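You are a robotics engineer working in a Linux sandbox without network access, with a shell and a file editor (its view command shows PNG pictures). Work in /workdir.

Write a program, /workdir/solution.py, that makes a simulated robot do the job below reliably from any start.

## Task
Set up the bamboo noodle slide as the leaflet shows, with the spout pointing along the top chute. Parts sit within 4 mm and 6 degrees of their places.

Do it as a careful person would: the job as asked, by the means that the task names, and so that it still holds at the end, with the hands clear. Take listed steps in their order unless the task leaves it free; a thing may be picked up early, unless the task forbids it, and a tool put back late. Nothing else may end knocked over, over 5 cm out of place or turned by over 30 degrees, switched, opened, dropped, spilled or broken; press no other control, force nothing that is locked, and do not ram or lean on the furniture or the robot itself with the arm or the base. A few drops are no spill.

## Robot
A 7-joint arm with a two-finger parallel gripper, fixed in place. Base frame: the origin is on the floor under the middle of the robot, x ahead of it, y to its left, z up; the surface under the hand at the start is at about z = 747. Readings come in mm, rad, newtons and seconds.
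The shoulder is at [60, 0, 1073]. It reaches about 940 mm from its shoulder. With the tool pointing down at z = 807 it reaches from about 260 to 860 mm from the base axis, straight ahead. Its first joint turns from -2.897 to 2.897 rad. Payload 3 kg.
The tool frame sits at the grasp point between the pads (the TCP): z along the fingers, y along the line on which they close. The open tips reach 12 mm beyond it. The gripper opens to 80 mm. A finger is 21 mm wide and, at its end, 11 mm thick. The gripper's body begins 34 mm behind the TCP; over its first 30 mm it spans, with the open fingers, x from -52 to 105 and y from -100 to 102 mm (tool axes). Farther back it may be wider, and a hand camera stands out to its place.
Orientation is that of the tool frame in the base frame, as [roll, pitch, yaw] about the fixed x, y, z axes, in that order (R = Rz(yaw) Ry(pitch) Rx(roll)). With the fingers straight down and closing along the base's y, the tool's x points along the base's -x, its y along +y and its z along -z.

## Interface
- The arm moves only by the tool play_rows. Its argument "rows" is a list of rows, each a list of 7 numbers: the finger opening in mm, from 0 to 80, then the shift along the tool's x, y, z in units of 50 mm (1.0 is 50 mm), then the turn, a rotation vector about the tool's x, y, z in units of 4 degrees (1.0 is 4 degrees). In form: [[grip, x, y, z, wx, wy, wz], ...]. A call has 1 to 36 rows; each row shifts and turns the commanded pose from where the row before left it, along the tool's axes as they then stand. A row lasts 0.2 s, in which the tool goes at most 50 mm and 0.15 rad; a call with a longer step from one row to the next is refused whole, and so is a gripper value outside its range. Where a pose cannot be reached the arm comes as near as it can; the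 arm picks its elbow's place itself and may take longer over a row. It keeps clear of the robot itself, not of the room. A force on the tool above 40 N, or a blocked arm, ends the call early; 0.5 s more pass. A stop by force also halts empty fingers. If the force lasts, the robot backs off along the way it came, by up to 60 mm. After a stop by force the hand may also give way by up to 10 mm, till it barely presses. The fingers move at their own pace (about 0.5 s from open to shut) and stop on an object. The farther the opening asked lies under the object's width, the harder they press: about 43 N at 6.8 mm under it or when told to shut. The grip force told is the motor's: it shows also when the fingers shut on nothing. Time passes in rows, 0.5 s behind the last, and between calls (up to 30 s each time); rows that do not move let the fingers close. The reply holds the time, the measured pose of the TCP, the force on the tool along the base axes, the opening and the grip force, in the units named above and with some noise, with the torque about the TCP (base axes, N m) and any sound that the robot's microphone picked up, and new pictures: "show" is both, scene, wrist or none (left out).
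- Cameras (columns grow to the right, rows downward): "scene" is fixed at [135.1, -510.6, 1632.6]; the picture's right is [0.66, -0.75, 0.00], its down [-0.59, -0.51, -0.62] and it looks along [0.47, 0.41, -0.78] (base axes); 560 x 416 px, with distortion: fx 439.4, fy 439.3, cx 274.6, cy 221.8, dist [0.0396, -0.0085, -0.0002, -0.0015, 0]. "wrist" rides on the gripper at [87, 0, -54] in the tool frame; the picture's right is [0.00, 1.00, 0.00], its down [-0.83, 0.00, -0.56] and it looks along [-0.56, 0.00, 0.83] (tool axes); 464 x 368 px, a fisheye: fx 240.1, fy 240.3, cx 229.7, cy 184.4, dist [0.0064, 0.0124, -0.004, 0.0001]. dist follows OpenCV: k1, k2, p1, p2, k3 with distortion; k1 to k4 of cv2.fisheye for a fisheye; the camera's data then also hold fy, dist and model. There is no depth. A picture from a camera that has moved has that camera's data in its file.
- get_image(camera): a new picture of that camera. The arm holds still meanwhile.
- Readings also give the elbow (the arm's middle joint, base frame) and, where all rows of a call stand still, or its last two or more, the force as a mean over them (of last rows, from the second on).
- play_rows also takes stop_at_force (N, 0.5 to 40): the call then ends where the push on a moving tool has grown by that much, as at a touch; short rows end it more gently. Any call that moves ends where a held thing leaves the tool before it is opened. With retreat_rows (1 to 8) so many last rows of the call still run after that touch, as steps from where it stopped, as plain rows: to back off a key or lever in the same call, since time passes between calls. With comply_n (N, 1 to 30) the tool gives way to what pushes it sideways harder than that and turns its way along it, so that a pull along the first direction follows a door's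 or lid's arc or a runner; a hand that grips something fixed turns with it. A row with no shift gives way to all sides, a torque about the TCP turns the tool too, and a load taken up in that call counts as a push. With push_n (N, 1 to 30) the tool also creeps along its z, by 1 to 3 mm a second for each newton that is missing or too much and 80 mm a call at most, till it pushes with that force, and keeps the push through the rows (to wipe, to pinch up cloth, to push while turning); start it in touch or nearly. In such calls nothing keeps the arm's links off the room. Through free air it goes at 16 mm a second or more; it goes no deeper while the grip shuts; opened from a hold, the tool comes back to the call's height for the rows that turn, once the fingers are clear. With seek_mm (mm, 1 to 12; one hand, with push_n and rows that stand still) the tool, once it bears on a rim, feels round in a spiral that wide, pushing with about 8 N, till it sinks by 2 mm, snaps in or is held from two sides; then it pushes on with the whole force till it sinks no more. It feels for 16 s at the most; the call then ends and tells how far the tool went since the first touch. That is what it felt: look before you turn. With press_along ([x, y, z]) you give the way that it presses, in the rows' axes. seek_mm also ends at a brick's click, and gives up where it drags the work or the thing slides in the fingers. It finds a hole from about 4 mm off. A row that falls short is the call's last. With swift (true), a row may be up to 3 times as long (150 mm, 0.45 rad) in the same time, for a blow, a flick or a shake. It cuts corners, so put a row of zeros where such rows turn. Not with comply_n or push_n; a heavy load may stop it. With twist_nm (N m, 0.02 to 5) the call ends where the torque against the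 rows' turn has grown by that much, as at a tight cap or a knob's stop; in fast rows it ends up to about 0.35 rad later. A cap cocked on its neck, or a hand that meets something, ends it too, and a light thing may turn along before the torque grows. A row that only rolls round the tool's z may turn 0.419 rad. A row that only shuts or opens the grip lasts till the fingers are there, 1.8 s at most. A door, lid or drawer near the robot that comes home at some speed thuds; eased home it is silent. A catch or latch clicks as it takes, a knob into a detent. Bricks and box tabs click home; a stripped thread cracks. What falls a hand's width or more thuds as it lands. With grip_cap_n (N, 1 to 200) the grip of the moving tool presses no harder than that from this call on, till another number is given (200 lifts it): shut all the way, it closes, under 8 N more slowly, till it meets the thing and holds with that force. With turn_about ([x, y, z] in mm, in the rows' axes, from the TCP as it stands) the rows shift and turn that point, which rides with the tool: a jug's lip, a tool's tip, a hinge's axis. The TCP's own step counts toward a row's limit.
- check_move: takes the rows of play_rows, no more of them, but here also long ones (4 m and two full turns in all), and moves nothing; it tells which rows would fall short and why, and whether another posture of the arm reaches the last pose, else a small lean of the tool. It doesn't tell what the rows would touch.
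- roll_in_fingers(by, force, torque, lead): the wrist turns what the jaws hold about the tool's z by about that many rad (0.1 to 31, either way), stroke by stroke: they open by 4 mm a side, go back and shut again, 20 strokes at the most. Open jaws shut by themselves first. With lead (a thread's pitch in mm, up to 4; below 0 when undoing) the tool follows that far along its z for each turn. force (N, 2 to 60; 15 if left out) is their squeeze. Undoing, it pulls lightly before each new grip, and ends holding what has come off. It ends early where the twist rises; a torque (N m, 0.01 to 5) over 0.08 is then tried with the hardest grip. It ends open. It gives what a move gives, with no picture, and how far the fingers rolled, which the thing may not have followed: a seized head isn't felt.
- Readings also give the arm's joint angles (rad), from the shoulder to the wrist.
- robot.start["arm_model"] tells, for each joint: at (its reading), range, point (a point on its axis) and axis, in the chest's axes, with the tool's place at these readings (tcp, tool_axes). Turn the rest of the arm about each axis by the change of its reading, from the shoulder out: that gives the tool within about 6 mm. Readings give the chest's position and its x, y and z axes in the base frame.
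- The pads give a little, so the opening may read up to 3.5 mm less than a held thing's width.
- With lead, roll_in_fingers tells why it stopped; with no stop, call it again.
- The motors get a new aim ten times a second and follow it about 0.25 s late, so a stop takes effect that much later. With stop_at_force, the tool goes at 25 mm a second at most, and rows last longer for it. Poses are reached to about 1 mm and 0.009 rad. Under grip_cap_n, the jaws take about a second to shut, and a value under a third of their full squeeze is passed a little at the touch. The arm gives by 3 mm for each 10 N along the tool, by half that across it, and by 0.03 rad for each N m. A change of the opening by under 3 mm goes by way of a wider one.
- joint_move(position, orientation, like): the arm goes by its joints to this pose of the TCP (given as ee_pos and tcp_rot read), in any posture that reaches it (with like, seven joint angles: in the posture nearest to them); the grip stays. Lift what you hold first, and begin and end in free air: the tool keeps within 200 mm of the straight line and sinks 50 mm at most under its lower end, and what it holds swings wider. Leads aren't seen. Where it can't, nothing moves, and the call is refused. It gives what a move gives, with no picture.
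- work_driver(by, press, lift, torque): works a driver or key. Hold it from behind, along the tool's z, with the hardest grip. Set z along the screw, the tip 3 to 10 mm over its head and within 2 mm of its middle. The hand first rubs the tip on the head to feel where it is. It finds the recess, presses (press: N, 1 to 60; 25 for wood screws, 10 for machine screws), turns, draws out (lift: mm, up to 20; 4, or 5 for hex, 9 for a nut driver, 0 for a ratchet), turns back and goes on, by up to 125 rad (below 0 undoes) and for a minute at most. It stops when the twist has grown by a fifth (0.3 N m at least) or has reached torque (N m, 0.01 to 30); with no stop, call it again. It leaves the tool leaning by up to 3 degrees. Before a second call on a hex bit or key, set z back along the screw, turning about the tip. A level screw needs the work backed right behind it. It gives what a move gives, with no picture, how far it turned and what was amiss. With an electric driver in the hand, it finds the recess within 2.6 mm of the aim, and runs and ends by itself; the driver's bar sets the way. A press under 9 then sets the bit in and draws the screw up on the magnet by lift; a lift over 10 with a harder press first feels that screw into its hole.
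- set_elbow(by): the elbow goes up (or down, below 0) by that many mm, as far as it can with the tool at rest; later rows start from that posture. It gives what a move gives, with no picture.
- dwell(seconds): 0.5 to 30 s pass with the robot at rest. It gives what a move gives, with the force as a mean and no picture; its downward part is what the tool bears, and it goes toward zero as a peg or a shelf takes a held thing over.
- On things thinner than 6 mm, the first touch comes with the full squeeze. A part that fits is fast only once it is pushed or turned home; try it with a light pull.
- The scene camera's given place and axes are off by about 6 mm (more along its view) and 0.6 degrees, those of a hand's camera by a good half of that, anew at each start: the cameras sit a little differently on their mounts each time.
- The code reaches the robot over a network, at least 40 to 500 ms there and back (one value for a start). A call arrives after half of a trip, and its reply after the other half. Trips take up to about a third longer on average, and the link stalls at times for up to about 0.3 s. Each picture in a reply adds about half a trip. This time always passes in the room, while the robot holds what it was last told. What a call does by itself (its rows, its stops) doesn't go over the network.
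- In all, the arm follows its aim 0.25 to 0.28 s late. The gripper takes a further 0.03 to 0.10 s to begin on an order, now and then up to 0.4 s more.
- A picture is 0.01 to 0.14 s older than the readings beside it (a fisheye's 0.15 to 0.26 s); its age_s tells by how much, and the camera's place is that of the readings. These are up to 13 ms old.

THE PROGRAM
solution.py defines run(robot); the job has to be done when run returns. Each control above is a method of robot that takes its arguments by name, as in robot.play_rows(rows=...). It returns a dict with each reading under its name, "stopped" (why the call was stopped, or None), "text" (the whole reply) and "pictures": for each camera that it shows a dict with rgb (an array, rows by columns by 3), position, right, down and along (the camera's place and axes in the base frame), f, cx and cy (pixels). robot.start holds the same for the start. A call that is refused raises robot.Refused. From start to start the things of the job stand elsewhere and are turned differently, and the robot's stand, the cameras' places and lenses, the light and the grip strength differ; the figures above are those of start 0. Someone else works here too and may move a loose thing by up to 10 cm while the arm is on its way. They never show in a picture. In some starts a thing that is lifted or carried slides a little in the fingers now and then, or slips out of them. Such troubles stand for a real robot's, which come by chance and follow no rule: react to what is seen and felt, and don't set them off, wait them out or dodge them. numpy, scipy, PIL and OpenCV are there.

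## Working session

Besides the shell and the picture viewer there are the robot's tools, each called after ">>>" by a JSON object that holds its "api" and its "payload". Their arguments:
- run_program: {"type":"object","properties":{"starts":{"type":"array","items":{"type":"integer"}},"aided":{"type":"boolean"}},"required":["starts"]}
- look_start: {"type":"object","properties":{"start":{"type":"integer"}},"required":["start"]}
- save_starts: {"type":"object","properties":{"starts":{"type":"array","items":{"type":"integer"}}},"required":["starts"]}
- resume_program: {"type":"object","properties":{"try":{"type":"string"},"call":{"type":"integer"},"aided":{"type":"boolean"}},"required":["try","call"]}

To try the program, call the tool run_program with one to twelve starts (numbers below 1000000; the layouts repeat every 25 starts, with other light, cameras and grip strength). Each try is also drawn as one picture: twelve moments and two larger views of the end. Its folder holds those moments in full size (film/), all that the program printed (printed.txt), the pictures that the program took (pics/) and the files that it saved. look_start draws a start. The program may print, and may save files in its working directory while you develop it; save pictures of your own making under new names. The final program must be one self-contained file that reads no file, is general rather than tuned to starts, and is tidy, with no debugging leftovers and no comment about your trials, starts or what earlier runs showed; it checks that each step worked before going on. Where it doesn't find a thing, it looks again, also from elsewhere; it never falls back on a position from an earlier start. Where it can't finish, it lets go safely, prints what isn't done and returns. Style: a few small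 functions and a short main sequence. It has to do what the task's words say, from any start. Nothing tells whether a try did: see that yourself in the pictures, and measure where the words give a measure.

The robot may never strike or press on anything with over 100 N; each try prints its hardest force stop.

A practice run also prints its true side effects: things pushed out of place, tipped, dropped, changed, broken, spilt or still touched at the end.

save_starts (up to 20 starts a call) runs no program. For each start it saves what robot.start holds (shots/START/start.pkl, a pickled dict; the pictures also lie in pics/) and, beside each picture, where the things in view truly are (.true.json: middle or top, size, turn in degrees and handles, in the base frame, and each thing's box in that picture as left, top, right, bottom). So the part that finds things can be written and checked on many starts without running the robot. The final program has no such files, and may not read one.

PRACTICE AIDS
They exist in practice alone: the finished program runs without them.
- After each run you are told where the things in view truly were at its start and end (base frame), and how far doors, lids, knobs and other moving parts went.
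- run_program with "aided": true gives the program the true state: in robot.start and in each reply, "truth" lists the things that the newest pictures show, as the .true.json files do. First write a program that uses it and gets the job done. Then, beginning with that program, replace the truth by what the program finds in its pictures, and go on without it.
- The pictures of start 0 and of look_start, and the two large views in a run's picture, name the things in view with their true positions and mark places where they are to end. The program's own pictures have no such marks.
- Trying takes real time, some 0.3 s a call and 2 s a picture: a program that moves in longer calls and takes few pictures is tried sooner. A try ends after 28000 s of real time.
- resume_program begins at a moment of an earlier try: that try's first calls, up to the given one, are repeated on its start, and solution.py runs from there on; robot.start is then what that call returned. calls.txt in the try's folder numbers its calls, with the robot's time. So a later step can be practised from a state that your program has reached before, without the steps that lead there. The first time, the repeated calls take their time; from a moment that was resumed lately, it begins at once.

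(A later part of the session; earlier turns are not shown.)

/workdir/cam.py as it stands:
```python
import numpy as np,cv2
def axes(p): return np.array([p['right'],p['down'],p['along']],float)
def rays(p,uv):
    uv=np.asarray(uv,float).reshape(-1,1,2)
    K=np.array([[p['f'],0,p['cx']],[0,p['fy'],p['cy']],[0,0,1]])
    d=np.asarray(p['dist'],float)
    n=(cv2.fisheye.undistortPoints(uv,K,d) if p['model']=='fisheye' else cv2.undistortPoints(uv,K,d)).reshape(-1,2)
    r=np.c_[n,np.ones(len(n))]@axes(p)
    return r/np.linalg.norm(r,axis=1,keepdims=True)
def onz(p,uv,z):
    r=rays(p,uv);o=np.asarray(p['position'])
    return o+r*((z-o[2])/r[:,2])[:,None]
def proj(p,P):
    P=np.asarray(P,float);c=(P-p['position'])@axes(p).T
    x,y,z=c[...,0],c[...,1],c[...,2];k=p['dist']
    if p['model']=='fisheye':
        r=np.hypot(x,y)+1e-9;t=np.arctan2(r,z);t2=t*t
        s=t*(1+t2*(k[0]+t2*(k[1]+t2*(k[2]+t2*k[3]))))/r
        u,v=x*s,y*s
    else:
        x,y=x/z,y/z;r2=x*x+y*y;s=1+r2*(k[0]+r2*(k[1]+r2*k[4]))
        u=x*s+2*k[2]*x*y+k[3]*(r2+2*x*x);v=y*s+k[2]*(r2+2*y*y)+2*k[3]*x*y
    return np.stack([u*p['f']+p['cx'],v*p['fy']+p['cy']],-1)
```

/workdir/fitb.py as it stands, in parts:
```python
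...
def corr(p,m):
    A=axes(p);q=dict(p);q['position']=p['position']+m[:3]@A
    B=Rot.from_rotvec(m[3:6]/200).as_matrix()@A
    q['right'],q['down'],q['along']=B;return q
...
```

View /workdir/v/a.png

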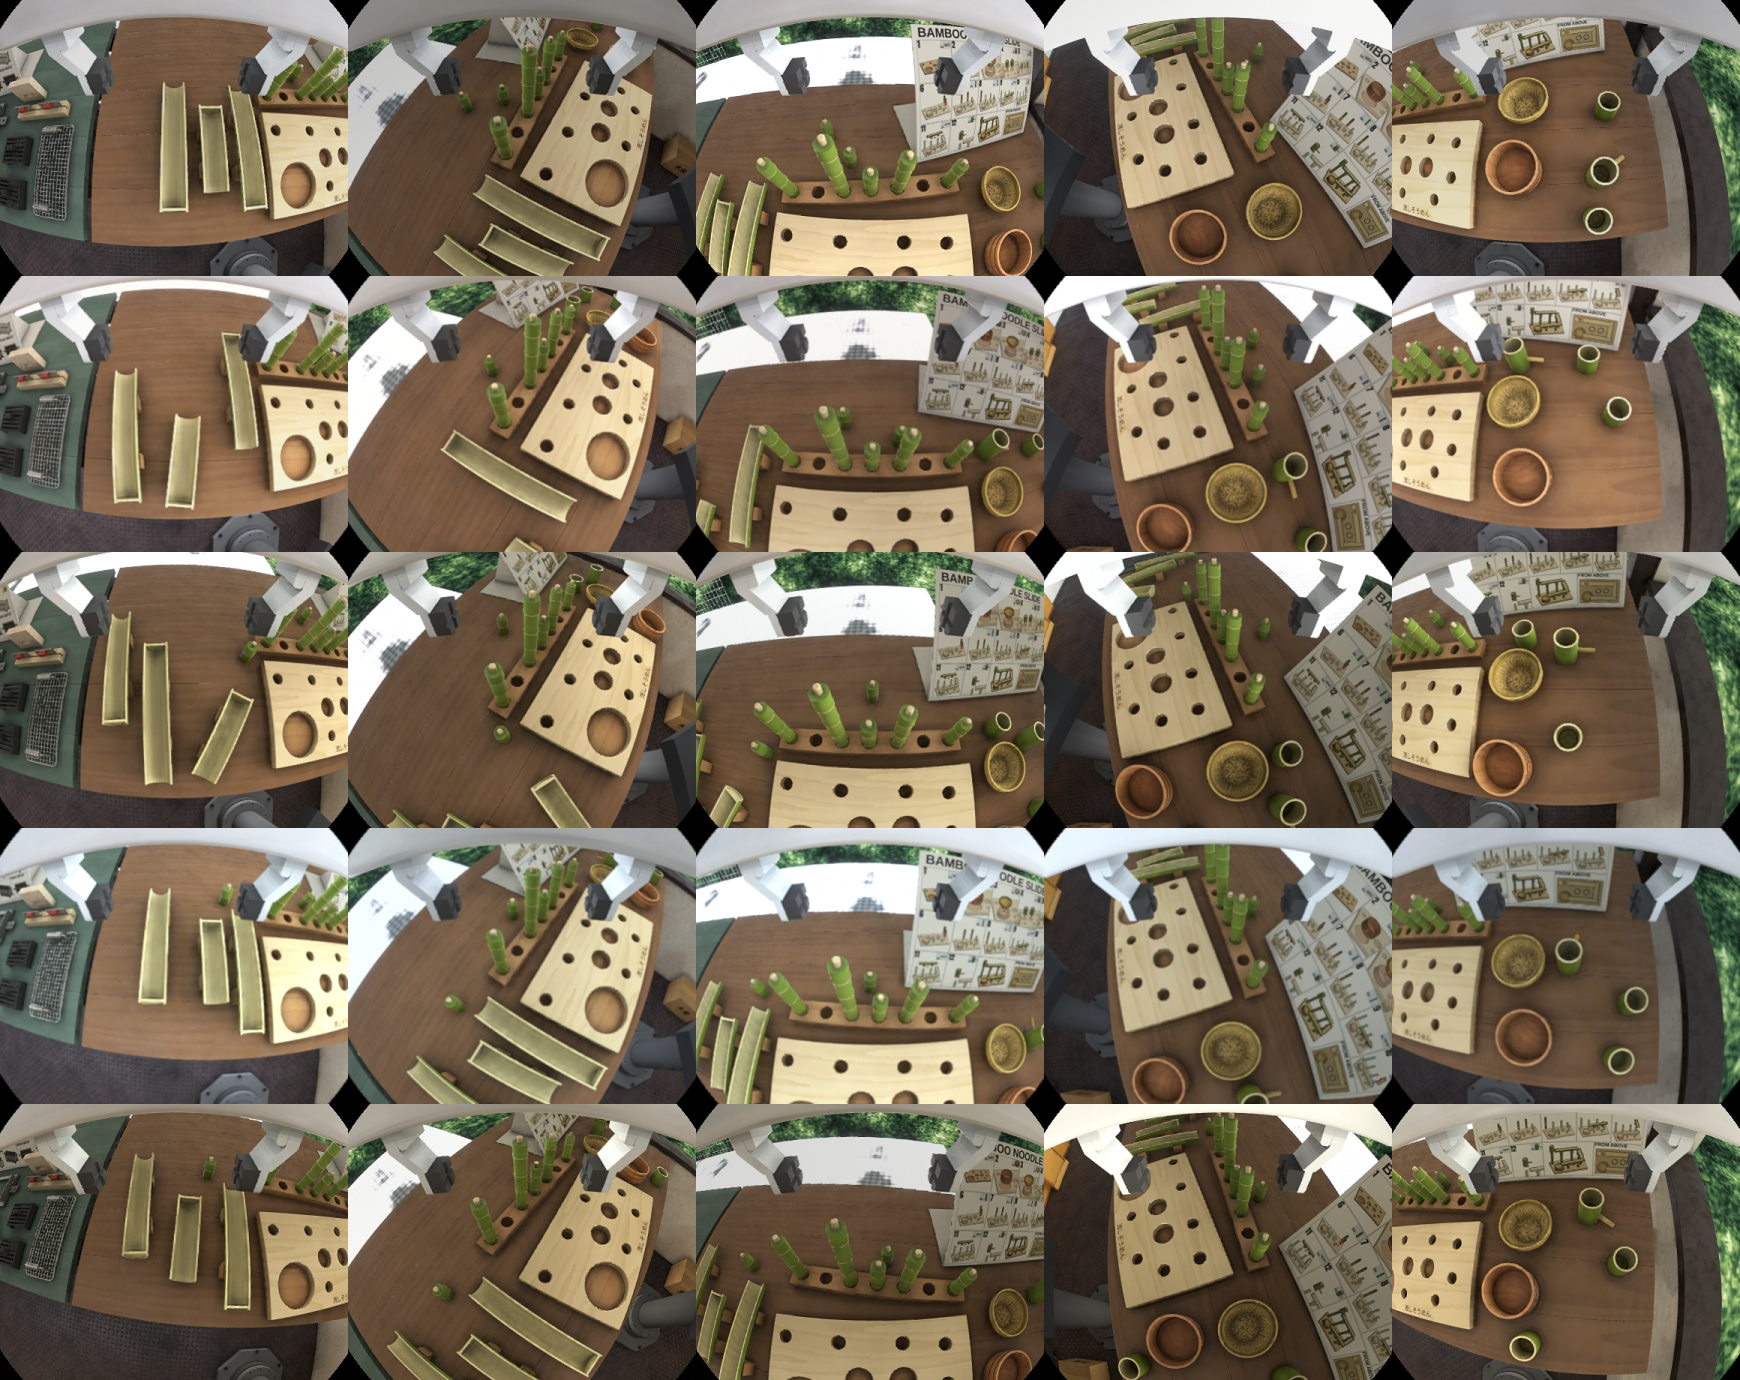

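```bash
cd /workdir; cat > colstat.py <<'E'
import pickle,cv2,numpy as np,glob
from cam import *
from scipy.ndimage import map_coordinates
np.set_printoptions(precision=2,suppress=True,linewidth=150)
def w(t,P):
    a=np.radians(t['yaw']);P=np.array(P,float);c=t['centre']
    return np.c_[c[0]+P[:,0]*np.cos(a)-P[:,1]*np.sin(a),c[1]+P[:,0]*np.sin(a)+P[:,1]*np.cos(a),747+P[:,2]]
a=np.linspace(0,6.28,24);ring=lambda r,z:np.c_[r*np.cos(a),r*np.sin(a),a*0+z]
S={'board':('socket board',[[x,y,26] for x in(-120,-10,20,100) for y in(40,100)],(1,8,9)),'table':('socket board',ring(1,0)*[100,5,1]+[0,-132,0],(1,)),
 'post':('tallest bamboo post',[[0,0,z] for z in range(60,170,10)],(3,4,5)),'cupwall':('bamboo spout cup',[[0,0,z] for z in range(15,30,3)],(5,6)),
 'trough':('long bamboo chute',[[x,0,42] for x in range(-80,80,10)],(2,)),'tubrim':('small cedar tub',ring(49,50),(5,6)),'tubin':('small cedar tub',ring(15,8),(5,6)),
 'sieverim':('woven noodle sieve',ring(53,42),(5,6)),'sievein':('woven noodle sieve',ring(15,8),(5,6)),'cuprim':('bamboo dipping cup',ring(22,55),(6,))}
R={k:[] for k in S}
for f in sorted(glob.glob('runs/008_start*/log.pkl')):
    L=pickle.load(open(f,'rb'));T=L[0]['truth'];ref=None
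    for k,(n,P,idx) in S.items():
        t=[t for t in T if t['name']==n][0];v=[]
        for i in idx:
            p=L[i]['pictures']['wrist'];uv=proj(p,w(t,P))
            ok=(uv>5).all(1)&(uv<[459,300]).all(1)
            c=np.log(p['rgb'][uv[ok,1].round().astype(int),uv[ok,0].round().astype(int)]+4.)
            if len(c):
                if 'rim' in k: c=c[c.sum(1)>=np.median(c.sum(1))]
                v.append(np.median(np.c_[c[:,1]-c[:,0],c[:,2]-c[:,1],c[:,1]],0))
        if not v: continue
        v=np.array(v)
        if k=='board': ref=v.mean(0);print(f[8:17],v.ravel())
        else: R[k]+=list(v-ref)
for k,v in R.items():
    if v: print(k,np.median(v,0),np.percentile(v,5,0),np.percentile(v,95,0))
E
python3 colstat.py
```

```text
_start0/l [-0.08 -0.25  5.29 -0.07 -0.27  4.94 -0.08 -0.24  5.18]
_start1/l [-0.11 -0.24  5.23 -0.1  -0.23  5.11 -0.08 -0.21  5.39]
_start14/ [-0.15 -0.21  5.2  -0.15 -0.23  5.18 -0.11 -0.21  5.44]
_start17/ [-0.13 -0.31  5.21 -0.14 -0.33  4.84 -0.13 -0.31  5.15]
_start2/l [-0.12 -0.24  5.1  -0.12 -0.23  5.16 -0.04 -0.22  5.52]
_start24/ [-0.06 -0.19  5.15 -0.05 -0.19  5.22 -0.03 -0.18  5.38]
_start3/l [-0.08 -0.19  5.2  -0.08 -0.19  5.29 -0.01 -0.12  5.46]
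_start4/l [-0.01 -0.24  5.55 -0.15 -0.3   5.25 -0.02 -0.22  5.54]
_start5/l [-0.12 -0.26  5.24 -0.12 -0.26  5.22 -0.05 -0.19  5.46]
_start6/l [-0.1  -0.27  5.36 -0.11 -0.28  5.14 -0.1  -0.26  5.35]
_start7/l [-0.14 -0.27  5.21 -0.14 -0.28  5.13 -0.12 -0.25  5.42]
_start9/l [-0.07 -0.21  5.25 -0.07 -0.22  5.2  -0.05 -0.2   5.45]
table [-0.2  -0.09 -0.95] [-0.26 -0.13 -1.02] [-0.16 -0.03 -0.78]
post [ 0.22 -0.62 -0.58] [ 0.15 -0.68 -0.79] [ 0.26 -0.56 -0.17]
cupwall [ 0.04 -0.44 -0.97] [-0.06 -0.69 -1.86] [ 0.24 -0.11 -0.4 ]
trough [ 0.02 -0.12 -0.3 ] [-0.02 -0.17 -0.45] [ 0.03 -0.1  -0.1 ]
tubrim [-0.2  -0.1  -0.35] [-0.23 -0.14 -0.52] [-0.13 -0.06 -0.02]
tubin [-0.33 -0.18 -0.87] [-0.43 -0.23 -1.2 ] [-0.3  -0.15 -0.57]
sieverim [-0.06 -0.24 -0.33] [-0.1  -0.29 -0.53] [-0.03 -0.18  0.01]
sievein [-0.1  -0.27 -0.66] [-0.18 -0.33 -0.85] [-0.08 -0.24 -0.35]
cuprim [ 0.05 -0.01 -0.09] [ 0.01 -0.08 -0.3 ] [0.08 0.09 0.25]
```

```bash
cd /workdir; mkdir -p src; cat > src/a_model.py <<'E'
"""Sets up the bamboo noodle slide in the leaflet's order.

Parts are found by fitting their outlines to the hand camera's pictures. Each is gripped where the
hand has room, measured in the fingers, fed into its place by touch and looked at again.
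Lengths are in mm, angles in rad, and a pose is a 4 x 4 matrix in the base frame.
"""
from collections import namedtuple
from dataclasses import dataclass
from itertools import combinations, product

import cv2
import numpy as np
from numpy.linalg import inv, norm
from scipy.spatial.transform import Rotation

# ---------------------------------------------------------------- geometry

UP = np.array([0.0, 0.0, 1.0])
DEG = np.pi / 180


def pose(at=(0, 0, 0), yaw=0.0, pitch=0.0, roll=0.0):
    T = np.eye(4)
    T[:3, :3] = Rotation.from_euler("xyz", [roll, pitch, yaw]).as_matrix()
    T[:3, 3] = at
    return T


def twist(six):
    """The pose made of a shift and a rotation vector."""
    T = pose(six[:3])
    T[:3, :3] = Rotation.from_rotvec(six[3:]).as_matrix()
    return T


def untwist(T):
    return np.r_[T[:3, 3], Rotation.from_matrix(T[:3, :3]).as_rotvec()]


def shifted(T, by):
    out = T.copy()
    out[:3, 3] += by
    return out


def apply(T, points):
    return np.asarray(points, float) @ T[:3, :3].T + T[:3, 3]


def unit(v):
    return v / (norm(v, axis=-1, keepdims=True) + 1e-9)


def heading(T):
    return np.arctan2(T[1, 0], T[0, 0])


def wrap(angle):
    return (angle + np.pi) % (2 * np.pi) - np.pi


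def angle_between(a, b):
    return np.arccos(np.clip(unit(a) @ unit(b), -1, 1))


def spaced(lo, hi, step):
    """Middles of equal cells that fill a range."""
    n = max(1, round((hi - lo) / step))
    return lo + (np.arange(n) + 0.5) * (hi - lo) / n


# A solid is a box, cut down to the space between two cylinders about its own z axis.
Solid = namedtuple("Solid", "T lo hi outer inner wall cap")
NO_LIMIT = 1e4


def box(lo, hi, colour=None, T=np.eye(4)):
    return Solid(T, np.array(lo, float), np.array(hi, float), NO_LIMIT, 0.0, colour, colour)


def tube(outer, inner, z0, z1, wall=None, cap=None, T=np.eye(4), half=False):
    lo, hi = [0 if half else -outer, -outer, z0], [outer, outer, z1]
    return Solid(T, np.array(lo, float), np.array(hi, float), outer, inner, wall, cap)


def placed(solids, T):
    return [s._replace(T=T @ s.T) for s in solids]


def distance(solids, points):
    """Distance of each point from the nearest solid, below zero inside one."""
    best = np.full(len(points), np.inf)
    for s in solids:
        p = (points - s.T[:3, 3]) @ s.T[:3, :3]
        d = np.maximum(s.lo - p, p - s.hi)
        if s.outer < NO_LIMIT:
            r = np.hypot(p[:, 0], p[:, 1])
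            d[:, 0] = np.maximum(d[:, 0], np.maximum(r - s.outer, s.inner - r) if s.inner else r - s.outer)
            d[:, 1] = -NO_LIMIT
        best = np.minimum(best, norm(np.maximum(d, 0), axis=1) + np.minimum(d.max(axis=1), 0))
    return best


def hidden(solids, eye, points):
    """Which points have a solid between them and the eye."""
    length = norm(points - eye, axis=1)
    rays = (points - eye) / length[:, None]
    covered = np.zeros(len(points), bool)
    for s in solids:
        o, d = (eye - s.T[:3, 3]) @ s.T[:3, :3], rays @ s.T[:3, :3] + 1e-9
        near, far = np.sort([(s.lo - o) / d, (s.hi - o) / d], axis=0)
        t0, t1 = np.maximum(near.max(axis=1), 0), np.minimum(far.min(axis=1), length - 1)
        if (t1 <= t0).all():
            continue
        flat = d[:, 0] ** 2 + d[:, 1] ** 2
        middle = -(d[:, :2] @ o[:2]) / flat
        miss = o[:2] @ o[:2] - flat * middle ** 2
        halves = [np.sqrt(np.maximum(r * r - miss, 0) / flat) for r in (s.outer - 0.4, s.inner)]
        chords = [np.maximum(np.minimum(t1, middle + h) - np.maximum(t0, middle - h), 0) for h in halves]
        covered |= chords[0] - chords[1] > 0.5
    return covered


# ---------------------------------------------------------------- the things

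# Colours as log(green / red), log(blue / green), both taken against the board's, with their
# spreads, and whether such a face is lighter than what borders it.
PINE, CREAM, GREEN, STRAW, CEDAR, PEG, PAPER, WOOD = range(8)
COLOURS = np.array([[0.00, 0.00, 0.11, 0.16, 1],
                    [0.05, -0.06, 0.10, 0.20, 1],
                    [0.25, -0.58, 0.15, 0.32, 0],
                    [-0.06, -0.30, 0.08, 0.17, 1],
                    [-0.30, -0.16, 0.13, 0.18, 1],
                    [-0.07, -0.08, 0.11, 0.20, 1],
                    [0.09, 0.16, 0.07, 0.12, 1],
                    [-0.22, -0.09, 0.10, 0.16, 0]])


def ring_rows(radius, z, inward, normal, colour, step, centre=(0, 0)):
    """Outline rows along a circle; the two directions are given as (outward, upward) parts."""
    a = spaced(0, 2 * np.pi, min(step / radius, 0.4))
    out = np.c_[np.cos(a), np.sin(a), 0 * a]
    return np.c_[out * radius + [*centre, z], out * inward[0] + UP * inward[1],
                 out * normal[0] + UP * normal[1], 0 * a + colour]


def face_rows(s, axis, side, step):
    """Outline rows along the four borders of one face of a box."""
    rows, axes, ends = [], np.eye(3), {-1: s.lo, 1: s.hi}
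    for across, end in product({0, 1, 2} - {axis}, (-1, 1)):
        along = 3 - axis - across
        for t in spaced(s.lo[along], s.hi[along], step):
            p = axes[axis] * ends[side] + axes[across] * ends[end] + axes[along] * t
            rows.append(np.r_[p, -end * axes[across], side * axes[axis], s.cap])
    return np.array(rows)


def outline(s, step):
    """A solid's sharp borders: point, direction into the face, the face's normal, its colour."""
    rows = [np.zeros((0, 10))]
    if s.outer == NO_LIMIT and s.cap is not None:
        rows.append(face_rows(s, 2, 1, step))
    elif s.outer < NO_LIMIT:
        for z, side in ((s.lo[2], -1), (s.hi[2], 1)):
            if s.wall is not None:
                rows.append(ring_rows(s.outer, z, (0, -side), (1, 0), s.wall, step))
            for radius, way in ((s.outer, -1), (s.inner, 1)):
                if radius and s.cap is not None:
                    rows.append(ring_rows(radius, z, (way, 0), (0, side), s.cap, step))
    rows = np.vstack(rows)
    return turned_rows(s.T, rows[rows[:, 0] >= s.lo[0]])


def turned_rows(T, rows):
    R = T[:3, :3].T
    return np.c_[apply(T, rows[:, :3]), rows[:, 3:6] @ R, rows[:, 6:9] @ R, rows[:, 9]]


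def flanks(s, eye, step):
    """Outline rows along the two lines where a round wall turns away from the eye."""
    e = apply(inv(s.T), eye)
    away = norm(e[:2])
    if s.wall is None or away <= s.outer:
        return np.zeros((0, 10))
    rows = []
    for side in (-1, 1):
        a = np.arctan2(e[1], e[0]) + side * np.arccos(s.outer / away)
        out = np.array([np.cos(a), np.sin(a), 0])
        if out[0] * s.outer >= s.lo[0]:
            rows += [np.r_[out * s.outer + UP * z, -out, side * np.cross(out, UP), s.wall]
                     for z in spaced(s.lo[2], s.hi[2], step)]
    return turned_rows(s.T, np.reshape(rows, (-1, 10)))


def skin(s, step):
    """Points spread over a solid's outside."""
    lines = [np.linspace(a, b, int((b - a) / step) + 2) for a, b in zip(s.lo, s.hi)]
    if s.outer == NO_LIMIT:
        p = np.array(list(product(*lines)))
        return apply(s.T, p[((p == s.lo) | (p == s.hi)).any(axis=1)])
    a = np.linspace(0, 2 * np.pi, 4 * int(s.outer * 1.6 / step + 2), endpoint=False)
    rings = [(s.outer, z) for z in lines[2]] + [(s.inner, s.hi[2])] * bool(s.inner)
    p = np.vstack([np.c_[r * np.cos(a), r * np.sin(a), 0 * a + z] for r, z in rings])
    return apply(s.T, p[p[:, 0] >= s.lo[0] - 1e-6])


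class Shape:
    """A kind of thing. Its origin is the middle of its foot and its z points up."""

    def __init__(self, name, solids, step=3.0, coarse=7.0, extra=()):
        self.name, self.solids, self.step = name, solids, step
        rows = np.vstack([outline(s, step) for s in solids] + list(extra))
        self.rows = rows[distance(solids, rows[:, :3] + 0.5 * rows[:, 3:6] + 0.5 * rows[:, 6:9]) > 0]
        self.points = np.vstack([skin(s, coarse) for s in solids])
        self.height = self.points[:, 2].max()
        self.middle = UP * self.height / 2
        self.size = norm(self.points - self.middle, axis=1).max()


TABLE_Z, BOARD_THICK = 747.0, 26.0
POST_RADIUS, PEG_LENGTH = 13.0, 12.0
CHUTE_SLOPE, CHUTE_RIM = 3.5 * DEG, 51.5


def post_shape(name, height):
    shoulder = height - PEG_LENGTH
    return Shape(name + " post", [tube(POST_RADIUS, 0, 0, shoulder, GREEN, GREEN),
                                  tube(5.5, 0, shoulder, height, None, PEG)])


def cup_shape(name, height, *more):
    return Shape(name, [tube(24, 20, 0, height, GREEN, CREAM), tube(22, 0, 0, 5), *more])


def chute_shape(name, length, feet):
    """Water runs along x, from the closed end to the open one."""
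    end, rim = length / 2, pose(UP * CHUTE_RIM, pitch=CHUTE_SLOPE)
    lying = rim @ pose(pitch=90 * DEG)
    return Shape(name, [tube(25, 21, -end, end, GREEN, CREAM, lying, half=True),
                        tube(21, 0, -end + 3, -end + 7, T=lying, half=True),
                        box((-end, -25, -1), (end, -21, 0), CREAM, rim),
                        box((-end, 21, -1), (end, 25, 0), CREAM, rim),
                        box((-end + 3, -21, -1), (-end + 7, 21, 0), CREAM, rim),
                        *[box((x - 15, -23, 0), (x + 15, 23, 26)) for x in (-feet, feet)]], step=4.0)


TUB = Shape("tub", [tube(52, 46, 0, 50, None, CEDAR), tube(50, 0, 0, 6)])
SIEVE = Shape("sieve", [tube(56, 52, 28, 42, STRAW, STRAW), tube(44, 38, 14, 28), tube(37, 0, 0, 14)])
CUP = cup_shape("dipping cup", 55)
SPOUT_CUP = cup_shape("spout cup", 78, tube(5, 0, 24, 62, STRAW, STRAW, pose(UP * 28, pitch=98 * DEG)))
SHORTEST, SHORT, TALL, TALLEST = POSTS = [
    post_shape(*kind) for kind in (("shortest", 70), ("short", 116), ("tall", 162), ("tallest", 212))]
LONG_CHUTE, SHORT_CHUTE = CHUTES = chute_shape("long chute", 270, 60), chute_shape("short chute", 170, 40)

HOLES = ([(-125, -55, 53), (-20, 3, 25), (60, 3, 25)]
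         + [(x, y, 13.5) for x, y in ((-20, -70), (100, -70), (145, -15), (145, 65), (60, 75), (-60, 75), (-170, 75))])
BOARD = Shape("board", [box((-200, -120, 0), (200, 120, BOARD_THICK), PINE)], step=8.0, coarse=10.0,
              extra=[ring_rows(r, BOARD_THICK, (1, 0), (0, 1), PINE, 5.0, (x, y)) for x, y, r in HOLES])
LEAFLET_LEAN, LEAFLET_SLANT = 22 * DEG, 286.0
LEAFLET = Shape("leaflet", [box((-210, 0, -2), (210, LEAFLET_SLANT, 0), PAPER, pose(roll=90 * DEG - LEAFLET_LEAN))],
                step=8.0, coarse=12.0)


def fingers(opening):
    """The two fingers in the tool frame, thicker towards their roots."""
    parts = []
    for side, (z0, z1, thick) in product((-1, 1), ((0, 12, 12), (-12, 0, 17), (-23, -12, 22), (-34, -23, 27))):
        y0, y1 = sorted((side * opening / 2, side * (opening / 2 + thick)))
        parts.append(box((-10.5, y0, z0), (10.5, y1, z1)))
    return parts


PALM = box((-23, -102, -55), (23, 102, -34))
HAND = [PALM, box((-32, -102, -105), (32, 102, -55)), box((-53, -18, -92), (-20, 18, -45)),
        box((72, -14, -80), (108, 14, -40)), box((20, -6, -105), (90, 6, -60)),
        box((-44, -92, -150), (44, 92, -105)), tube(52, 0, -290, -105)]
E
cat > src/b_view.py <<'E'


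# ---------------------------------------------------------------- pictures

@dataclass(eq=False)
class Thing:
    shape: Shape
    T: np.ndarray

    def solids(self):
        return placed(self.shape.solids, self.T)

    def points(self):
        return apply(self.T, self.shape.points)

    def middle(self):
        return apply(self.T, self.shape.middle)


class Camera:
    """What is learnt about one camera: the error of its mount and the board's colour in it."""

    def __init__(self):
        self.mount, self.tint = np.eye(4), np.array([-0.11, -0.25], np.float32)


def tool_pose(reading):
    roll, pitch, yaw = reading["tcp_rot"]
    return pose(reading["ee_pos"], yaw, pitch, roll)


class View:
    """One picture, with the hand as it stood then."""

    def __init__(self, reading, name, camera):
        self.lens, self.camera, self.tool = reading["pictures"][name], camera, tool_pose(reading)
        self.given = pose(self.lens["position"])
        self.given[:3, :3] = Rotation.from_matrix(
            np.transpose([self.lens[k] for k in ("right", "down", "along")])).as_matrix()
        self.rgb = cv2.GaussianBlur(self.lens["rgb"].astype(np.float32), (0, 0), 0.6)
        self.fisheye = self.lens["model"] == "fisheye"
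        self.hand = placed(fingers(reading["gripper_width"]) + ([PALM] if self.fisheye else HAND), self.tool)

    @property
    def T(self):
        return self.given @ self.camera.mount

    def project(self, points):
        T, lens, k = self.T, self.lens, self.lens["dist"]
        x, y, z = np.moveaxis((points - T[:3, 3]) @ T[:3, :3], -1, 0)
        if self.fisheye:
            r = np.hypot(x, y) + 1e-9
            a = np.arctan2(r, z)
            scale = a * np.polyval([k[3], k[2], k[1], k[0], 1], a * a) / r
            u, v = x * scale, y * scale
        else:
            x, y = (np.clip(c / np.maximum(z, 1), -1.2, 1.2) for c in (x, y))
            r = x * x + y * y
            scale = np.polyval([k[4], k[1], k[0], 1], r) + 2 * (k[2] * y + k[3] * x)
            u, v = x * scale + k[3] * r, y * scale + k[2] * r
        return np.stack([u * lens["f"] + lens["cx"], v * lens["fy"] + lens["cy"]], -1)

    def inside(self, uv):
        half = np.array(self.rgb.shape[1::-1]) / 2
        framed = (np.abs(uv - half) < half - 4).all(axis=-1)
        return framed & (norm(uv - half, axis=-1) < 245) if self.fisheye else framed

    def sees(self, points, solids=()):
        seen = self.inside(self.project(points))
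        seen[seen] = ~hidden([*self.hand, *solids], self.T[:3, 3], points[seen])
        return seen

    def sample(self, uv):
        """Colours at a two-dimensional array of picture points."""
        return cv2.remap(self.rgb, uv.astype(np.float32), None, cv2.INTER_LINEAR, borderMode=cv2.BORDER_REPLICATE)

    def likeness(self, rgb, colour):
        """How well colours suit the given kind, from 0 to 1."""
        c = COLOURS[colour]
        off = (chroma(rgb) - self.camera.tint - c[..., :2]) / c[..., 2:4]
        return np.exp(-0.5 * (off ** 2).sum(axis=-1) ** 2 / 2)


def chroma(rgb):
    return np.diff(np.log(rgb + 4), axis=-1)


def visible_rows(thing, view, solids):
    eye = view.T[:3, 3]
    round_walls = [s for s in thing.solids() if s.outer < NO_LIMIT]
    rows = turned_rows(thing.T, thing.shape.rows)
    rows = rows[(unit(eye - rows[:, :3]) * rows[:, 6:9]).sum(axis=1) > 0.2]
    rows = np.vstack([rows] + [flanks(s, eye, thing.shape.step) for s in round_walls])
    return rows[view.sees(rows[:, :3], thing.solids() + solids)]


def find_edges(view, rows, reach):
    """Looks across the outline for each row's edge, up to reach (mm) away.

    Gives how far off it lies (px), how clear it is, and how that offset follows the point (px / mm).
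    """
    p, inward, colour = rows[:, :3], rows[:, 3:6], rows[:, 9].astype(int)[:, None]
    uv = view.project(p)
    slopes = np.stack([view.project(p + 0.1 * e) - uv for e in np.eye(3)], -1) / 0.1
    across = unit(np.einsum("nij,nj->ni", slopes, np.cross(inward, rows[:, 6:9]))[:, ::-1] * [1, -1])
    follow = np.einsum("ni,nij->nj", across, slopes)
    outward = -np.sign((follow * inward).sum(axis=1))[:, None]
    across, follow = across * outward, follow * outward
    spread = np.clip(reach * norm(follow, axis=1), 1.5, 30)[:, None]
    steps = np.arange(-np.ceil(spread.max()) - 2.5, np.ceil(spread.max()) + 2.6, 0.5)
    line = view.sample(uv[:, None] + across[:, None] * steps[:, None])
    change = norm(line[:, 4:-2] - line[:, 2:-4], axis=2)
    before, peak, after = change[:, :-2], change[:, 1:-1], change[:, 2:]
    own, other, steps = line[:, 1:-7], line[:, 7:-1], steps[4:-4]
    light, dark = own.mean(axis=2) + 10, other.mean(axis=2) + 10
    differs = np.maximum(1 - view.likeness(other, colour), COLOURS[colour, 4] * np.clip(8 * (1 - dark / light), 0, 1))
    clear = np.tanh(12 * peak / (light + dark + 60)) * view.likeness(own, colour) * differs
    clear *= (peak >= before) & (peak > after) & (np.abs(steps) <= spread)
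    pick = np.arange(len(p)), (clear * np.exp(-(steps / spread) ** 2)).argmax(axis=1)
    fine = 0.25 * (after - before)[pick] / np.maximum((2 * peak - before - after)[pick], 1e-6)
    return steps[pick[1]] + np.clip(fine, -0.25, 0.25), clear[pick], follow


def edge_terms(thing, view, solids, reach):
    """The outline's points, their offsets, weights and slopes, and how well each is borne out."""
    rows = visible_rows(thing, view, solids)
    if not len(rows):
        return np.zeros((0, 3)), np.zeros(0), np.zeros(0), np.zeros((0, 3)), np.zeros(0)
    offset, clear, follow = find_edges(view, rows, reach)
    slack = np.maximum(0.4 * reach * norm(follow, axis=1), 0.6)
    weight = clear / (1 + (offset / slack) ** 2)
    near = np.abs(offset) < np.maximum(1.2, 0.9 * norm(follow, axis=1))
    return rows[:, :3], offset, weight, follow, near * np.minimum(2 * clear, 1)


def slopes_about(T, points, follow):
    """How the offsets follow a twist of the frame T."""
    R = T[:3, :3]
    return np.c_[follow @ R, np.cross(points - T[:3, 3], follow) @ R]


def solids_near(things, spot, radius):
    return [s for t in things if norm(t.middle() - spot) < radius + t.shape.size for s in t.solids()]


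ON_TABLE = np.array([30, 30, 0.01, 1e-4, 1e-4, 0.5])
Fit = namedtuple("Fit", "thing support count")


def fit(thing, views, others=(), play=ON_TABLE, reaches=(8, 5, 3, 2, 1), pivot=None):
    """Moves a thing onto its edges. Play is how far it may be off along and about the pivot's axes."""
    pivot = pose(thing.T[:3, 3]) if pivot is None else pivot
    solids, grip, state = solids_near(others, thing.middle(), 200), inv(pivot) @ thing.T, np.zeros(6)
    for reach in (*reaches, reaches[-1]):
        frame = pivot @ twist(state)
        guess = Thing(thing.shape, frame @ grip)
        points, offset, weight, follow, borne = map(
            np.concatenate, zip(*[edge_terms(guess, v, solids, reach) for v in views]))
        J = slopes_about(frame, points, follow)
        step = np.linalg.solve(J.T * weight @ J + np.diag(play ** -2.0), J.T * weight @ offset - state / play ** 2)
        state = untwist(twist(state) @ twist(step))
    return Fit(Thing(thing.shape, pivot @ twist(state) @ grip), borne.sum() / (len(borne) + 5), len(borne))


def calibrate(board, views, others=(), reaches=(10, 7, 4, 2, 1.5, 1, 1), board_play=ON_TABLE):
    """Finds the board's place and the error of one camera's mount together."""
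    camera, solids = views[0].camera, [s for t in others for s in t.solids()]
    play = np.r_[board_play, 3, 3, 3, 0.01, 0.01, 0.01]
    for reach in reaches:
        H = np.diag(play ** -2.0)
        g = -np.r_[np.zeros(6), untwist(camera.mount)] / play ** 2
        for view in views:
            points, offset, weight, follow, _ = edge_terms(board, view, solids, reach)
            J = np.c_[slopes_about(board.T, points, follow), -slopes_about(view.T, points, follow)]
            H, g = H + J.T * weight @ J, g + J.T * weight @ offset
        step = np.linalg.solve(H, g)
        board.T, camera.mount = board.T @ twist(step[:6]), camera.mount @ twist(step[6:])


def learn_tint(board, views):
    spots = apply(board.T, [(x, y, BOARD_THICK) for x in range(-120, 121, 20) for y in (42, 103)])
    colours = np.vstack([v.sample(v.project(spots)[None])[0][v.sees(spots)] for v in views])
    colours = colours[colours[:, 0] < 235]
    if len(colours) > 10:
        views[0].camera.tint = np.median(chroma(colours), axis=0)
E
cat > dev.py <<'E'
import pickle,glob,sys,time,os
for f in sorted(glob.glob('/workdir/src/*.py')):
    exec(compile(open(f).read(),f,'exec'))
np.set_printoptions(precision=2,suppress=True,linewidth=170)
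NAMES={'socket board':BOARD,'shortest bamboo post':SHORTEST,'short bamboo post':SHORT,'tall bamboo post':TALL,'tallest bamboo post':TALLEST,'long bamboo chute':LONG_CHUTE,'short bamboo chute':SHORT_CHUTE,'bamboo dipping cup':CUP,'bamboo spout cup':SPOUT_CUP,'small cedar tub':TUB,'woven noodle sieve':SIEVE}
def true_things(tr):
    return [Thing(NAMES[t['name']],pose((*t['centre'][:2],t['foot_top_z'][0]),t['yaw']*DEG)) for t in tr if t['name'] in NAMES]
def overlay(view,things,others=(),sc=3,crop=True,reach=2,size=None):
    im=cv2.resize(view.lens['rgb'][:,:,::-1],None,fx=sc,fy=sc,interpolation=cv2.INTER_CUBIC);U=[]
    for t in things:
        rows=visible_rows(t,view,[s for o in others if o is not t for s in o.solids()])
        if not len(rows): continue
        off,cl,fo=find_edges(view,rows,reach);uv=(view.project(rows[:,:3])+.5)*sc-.5;U.append(uv)
        for u,o,c in zip(uv,off,cl):
            cv2.circle(im,tuple(np.round(u*4).astype(int)),4,(0,0,255) if c<.25 else (255,0,0) if abs(o)<1.2 else (255,0,255),-1,cv2.LINE_AA,2)
    if crop and U:
        U=np.vstack(U);lo=np.maximum(U.min(0)-25,0).astype(int);hi=(U.max(0)+25).astype(int);im=im[lo[1]:hi[1],lo[0]:hi[0]]
    im=im[::-1,::-1] if view.fisheye else im
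    if size:
        k=min(size[0]/im.shape[1],size[1]/im.shape[0]);im=cv2.resize(im,None,fx=k,fy=k,interpolation=cv2.INTER_AREA)
        o=np.zeros((size[1],size[0],3),'u1');o[:im.shape[0],:im.shape[1]]=im[:size[1],:size[0]];im=o
    return np.ascontiguousarray(im)
def sheet(ims,nc,name='v/a.png'):
    ims=list(ims)
    while len(ims)%nc: ims.append(ims[0]*0)
    cv2.imwrite('/workdir/'+name,np.vstack([np.hstack(ims[i:i+nc]) for i in range(0,len(ims),nc)]))
E
cat > t1.py <<'E'
from dev import *
for f in sorted(glob.glob('runs/008_start*/log.pkl')):
    L=pickle.load(open(f,'rb'));cam=Camera();V=[View(r,'wrist',cam) for r in L[1:]]
    TT=true_things(L[0]['truth']);b=[t for t in TT if t.shape is BOARD][0];T0=b.T.copy();O=[t for t in TT if t is not b]
    t0=time.time();learn_tint(b,V);calibrate(b,V,O)
    r=fit(b,V,O,reaches=(1,))
    print(f[8:17],b.T[:2,3]-T0[:2,3],round((heading(b.T)-heading(T0))/DEG,2),untwist(cam.mount)*[1,1,1,57,57,57],cam.tint,round(r.support,2),round(time.time()-t0,1))
    out=''
    for t in O:
        r=fit(t,V,[o for o in TT if o is not t]);d=inv(t.T)@r.thing.T
        out+=f"{t.shape.name[:3]}{t.shape.name[-3:]} {d[0,3]:.1f},{d[1,3]:.1f} s{r.support:.2f}|"
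    if f[14] in '012' and f[15]=='/': print('    ',out)
E
python3 t1.py
```

```text
_start0/l [0.82 0.52] -0.32 [ 3.05 -0.69  1.02  0.36  0.2   0.29] [-0.08 -0.25] 0.99 1.2
     shoost 1.7,0.6 s0.52|shoost -0.5,0.6 s0.66|shoost 1.1,0.8 s0.40|shoost 0.2,0.3 s0.55|talost -0.1,1.8 s0.48|talost 1.0,0.8 s0.49|talost 0.8,1.3 s0.51|lonute 1.3,1.4 s0.80|shoute -1.8,-1.6 s0.70|lonute -2.0,-1.1 s0.72|dipcup 0.1,0.0 s0.81|dipcup -0.3,0.8 s0.76|spocup -2.7,-0.3 s0.14|tubtub 0.0,-0.4 s0.93|sieeve -0.1,0.1 s0.87|
_start1/l [-0.64  0.39] -0.11 [ 0.59  3.52 -2.78 -0.56  0.06  0.1 ] [-0.1  -0.23] 0.98 1.0
     shoost 0.9,-1.2 s0.61|shoost -0.6,0.3 s0.67|shoost 0.1,-0.1 s0.52|shoost -0.5,-0.4 s0.56|talost -0.6,1.2 s0.62|talost 0.3,-0.0 s0.60|talost -0.6,0.8 s0.61|lonute 1.3,1.2 s0.79|shoute -1.3,-1.4 s0.71|lonute 0.6,1.8 s0.73|dipcup -0.0,0.0 s0.61|dipcup 0.0,0.6 s0.79|spocup 0.8,0.7 s0.09|tubtub -0.4,-0.4 s0.89|sieeve 0.2,-0.6 s0.85|
_start14/ [ 0.79 -1.16] 0.0 [-5.06  2.32 -1.29  0.11  0.11  0.07] [-0.15 -0.23] 0.93 1.3
_start17/ [-0.82  0.87] 0.1 [-5.    1.62 -0.95  0.24  0.56  0.16] [-0.13 -0.32] 0.99 1.0
_start2/l [ 0.64 -1.62] -0.13 [ 0.06 -0.13 -0.04  0.07  0.07  0.03] [-0.12 -0.23] 0.93 1.0
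     shoost -1.0,-0.1 s0.37|shoost 1.8,-1.8 s0.48|shoost 2.3,0.3 s0.38|shoost 2.8,-0.2 s0.41|talost 1.6,-0.4 s0.44|talost 2.9,-0.7 s0.46|talost 2.4,0.1 s0.48|lonute -0.5,1.2 s0.68|shoute -0.4,-0.4 s0.65|lonute 0.5,-0.0 s0.71|dipcup 1.5,-3.3 s0.64|dipcup -2.6,1.9 s0.67|spocup -7.6,0.7 s0.30|tubtub -0.5,2.1 s0.78|sieeve 2.4,-1.0 s0.77|
_start24/ [-0.57  1.26] -0.42 [ 0.23 -0.85 -4.55 -0.05 -0.14  0.19] [-0.05 -0.19] 0.99 1.0
_start3/l [-0.26 -1.36] 0.14 [ 0.06 -3.   -4.2   0.03  0.26  0.02] [-0.08 -0.19] 0.99 1.0
_start4/l [ 1.98 -0.44] 0.0 [-1.25  4.14 -4.56  0.1  -0.07  0.22] [-0.15 -0.31] 0.93 1.0
_start5/l [-0.24 -1.55] -0.41 [-0.84 -1.75  0.18 -0.07  0.36 -0.  ] [-0.12 -0.26] 0.94 1.0
_start6/l [-0.62  0.22] -0.52 [1.21 1.28 5.35 0.26 0.35 0.07] [-0.11 -0.28] 0.98 1.0
_start7/l [-0.26  1.91] -0.25 [-1.57  0.58 -2.08 -0.04  0.17 -0.21] [-0.14 -0.27] 0.98 1.0
_start9/l [ 1.25 -0.45] -0.37 [-0.88  3.25 -3.89  0.19  0.17 -0.08] [-0.07 -0.22] 0.98 1.0
```

```bash
cd /workdir; cat > t2.py <<'E'
from dev import *
for s in (2,4,0,7):
    L=pickle.load(open(f'runs/008_start{s}/log.pkl','rb'));cam=Camera();V=[View(r,'wrist',cam) for r in L[1:]]
    TT=true_things(L[0]['truth']);b=[t for t in TT if t.shape is BOARD][0];T0=b.T.copy();O=[t for t in TT if t is not b]
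    learn_tint(b,V);calibrate(b,V,O)
    print(s,[v.lens['age_s'] for v in V])
    print('  ',*[(inv(b.T)@fit(b,[v],O,reaches=(4,2,1)).thing.T)[:2,3].round(1) for v in V])
L=pickle.load(open('runs/006_start0/log.pkl','rb'));cam=Camera();V=[View(r,'wrist',cam) for r in L]
TT=true_things(pickle.load(open('runs/008_start0/log.pkl','rb'))[0]['truth']);b=[t for t in TT if t.shape is BOARD][0];O=[t for t in TT if t is not b]
learn_tint(b,V);calibrate(b,V,O);print(b.T[:3,3],heading(b.T)/DEG,untwist(cam.mount)*[1,1,1,57,57,57])
print('  ',*[(inv(b.T)@fit(b,[v],O,reaches=(4,2,1)).thing.T)[:2,3].round(1) for v in V])
g=lambda sh,i=0:[t for t in TT if t.shape is sh][i]
ims=[]
for t,idx in ((g(LONG_CHUTE),(12,16)),(g(SHORT_CHUTE),(14,)),(g(SPOUT_CUP),(20,)),(g(SIEVE),(19,22)),(g(TUB),(22,)),(g(SHORTEST,1),(19,)),(g(SHORT),(2,))):
    r=fit(t,V,[o for o in TT if o is not t]);print(t.shape.name,untwist(inv(t.T)@r.thing.T),r.support)
    ims+=[overlay(V[i],[r.thing],[o for o in TT if o is not t],sc=5,size=(560,400)) for i in idx]
sheet(ims,3)
E
python3 t2.py
```

```text
2 [0.26, 0.235, 0.244, 0.25, 0.251, 0.255, 0.244, 0.249, 0.244]
   [-0.4  0. ] [-0.7  0.2] [ 1.2 -0.6] [ 0.  -0.8] [2.6 2.4] [0.2 0.2] [ 0.1 -0.6] [-0.1  0.2] [-0.2  0.3]
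4 [0.23, 0.222, 0.203, 0.205, 0.229, 0.221, 0.228, 0.212, 0.219]
   [ 0.2 -0.4] [-1.8 -0.2] [0.6 0.1] [0.2 0.1] [0.9 0.6] [-1.   0.4] [ 0.5 -0.1] [-0.5 -0.1] [-0.2  0.4]
0 [0.209, 0.214, 0.208, 0.219, 0.21, 0.214, 0.199, 0.2, 0.215]
   [0.  0.5] [-0.5  0. ] [-0.9 -0.6] [ 0.6 -0.5] [-0.1  0.6] [-0.1 -1.5] [-0.  0.] [-0.1 -0.2] [0.5 0.1]
7 [0.196, 0.208, 0.191, 0.214, 0.197, 0.213, 0.208, 0.206, 0.207]
   [ 1.  -0.4] [2.1 0. ] [-0.5  0.3] [-0.9  0. ] [0.6 0.7] [-0.6 -1. ] [-0.6  0.2] [-0.1 -0.2] [0.3 0.3]
[592.37   0.31 746.94] -90.10738664142983 [ 2.89 -0.11  1.    0.51  0.15  0.18]
   [ 0.2 -0.9] [0.4 0.4] [ 0.1 -0.2] [ 0.1 -0.8] [0.  0.2] [0.2 0.3] [0.1 0. ] [-0.1  0.1] [-0.3 -0.1] [-0.2  0.4] [0.4 0.1] [ 0.2 -0.1] [0.1 0.1] [0.3 0.1] [-0.3  0.4] [-0.1  0.3] [0.7 0.6] [-0.3  0. ] [-1.2  0. ] [-0.6 -0.2] [-0.7 -0.1] [ 0. -0.] [-0.6 -0.5]
long chute [ 1.79  1.48  0.02 -0.    0.    0.  ] 0.624723185598892
short chute [-1.83 -1.54  0.    0.    0.    0.01] 0.6351846173704342
spout cup [-3.98  0.21 -0.    0.   -0.    0.08] 0.14086214338509828
sieve [ 0.17  1.9   0.01  0.   -0.    0.01] 0.7825101968383987
tub [ 0.02  1.13  0.    0.   -0.    0.  ] 0.7431219280329256
shortest post [-1.74  0.24  0.    0.    0.   -0.  ] 0.4806309334247892
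short post [ 0.27  1.45 -0.    0.   -0.   -0.  ] 0.35871172062529416
```

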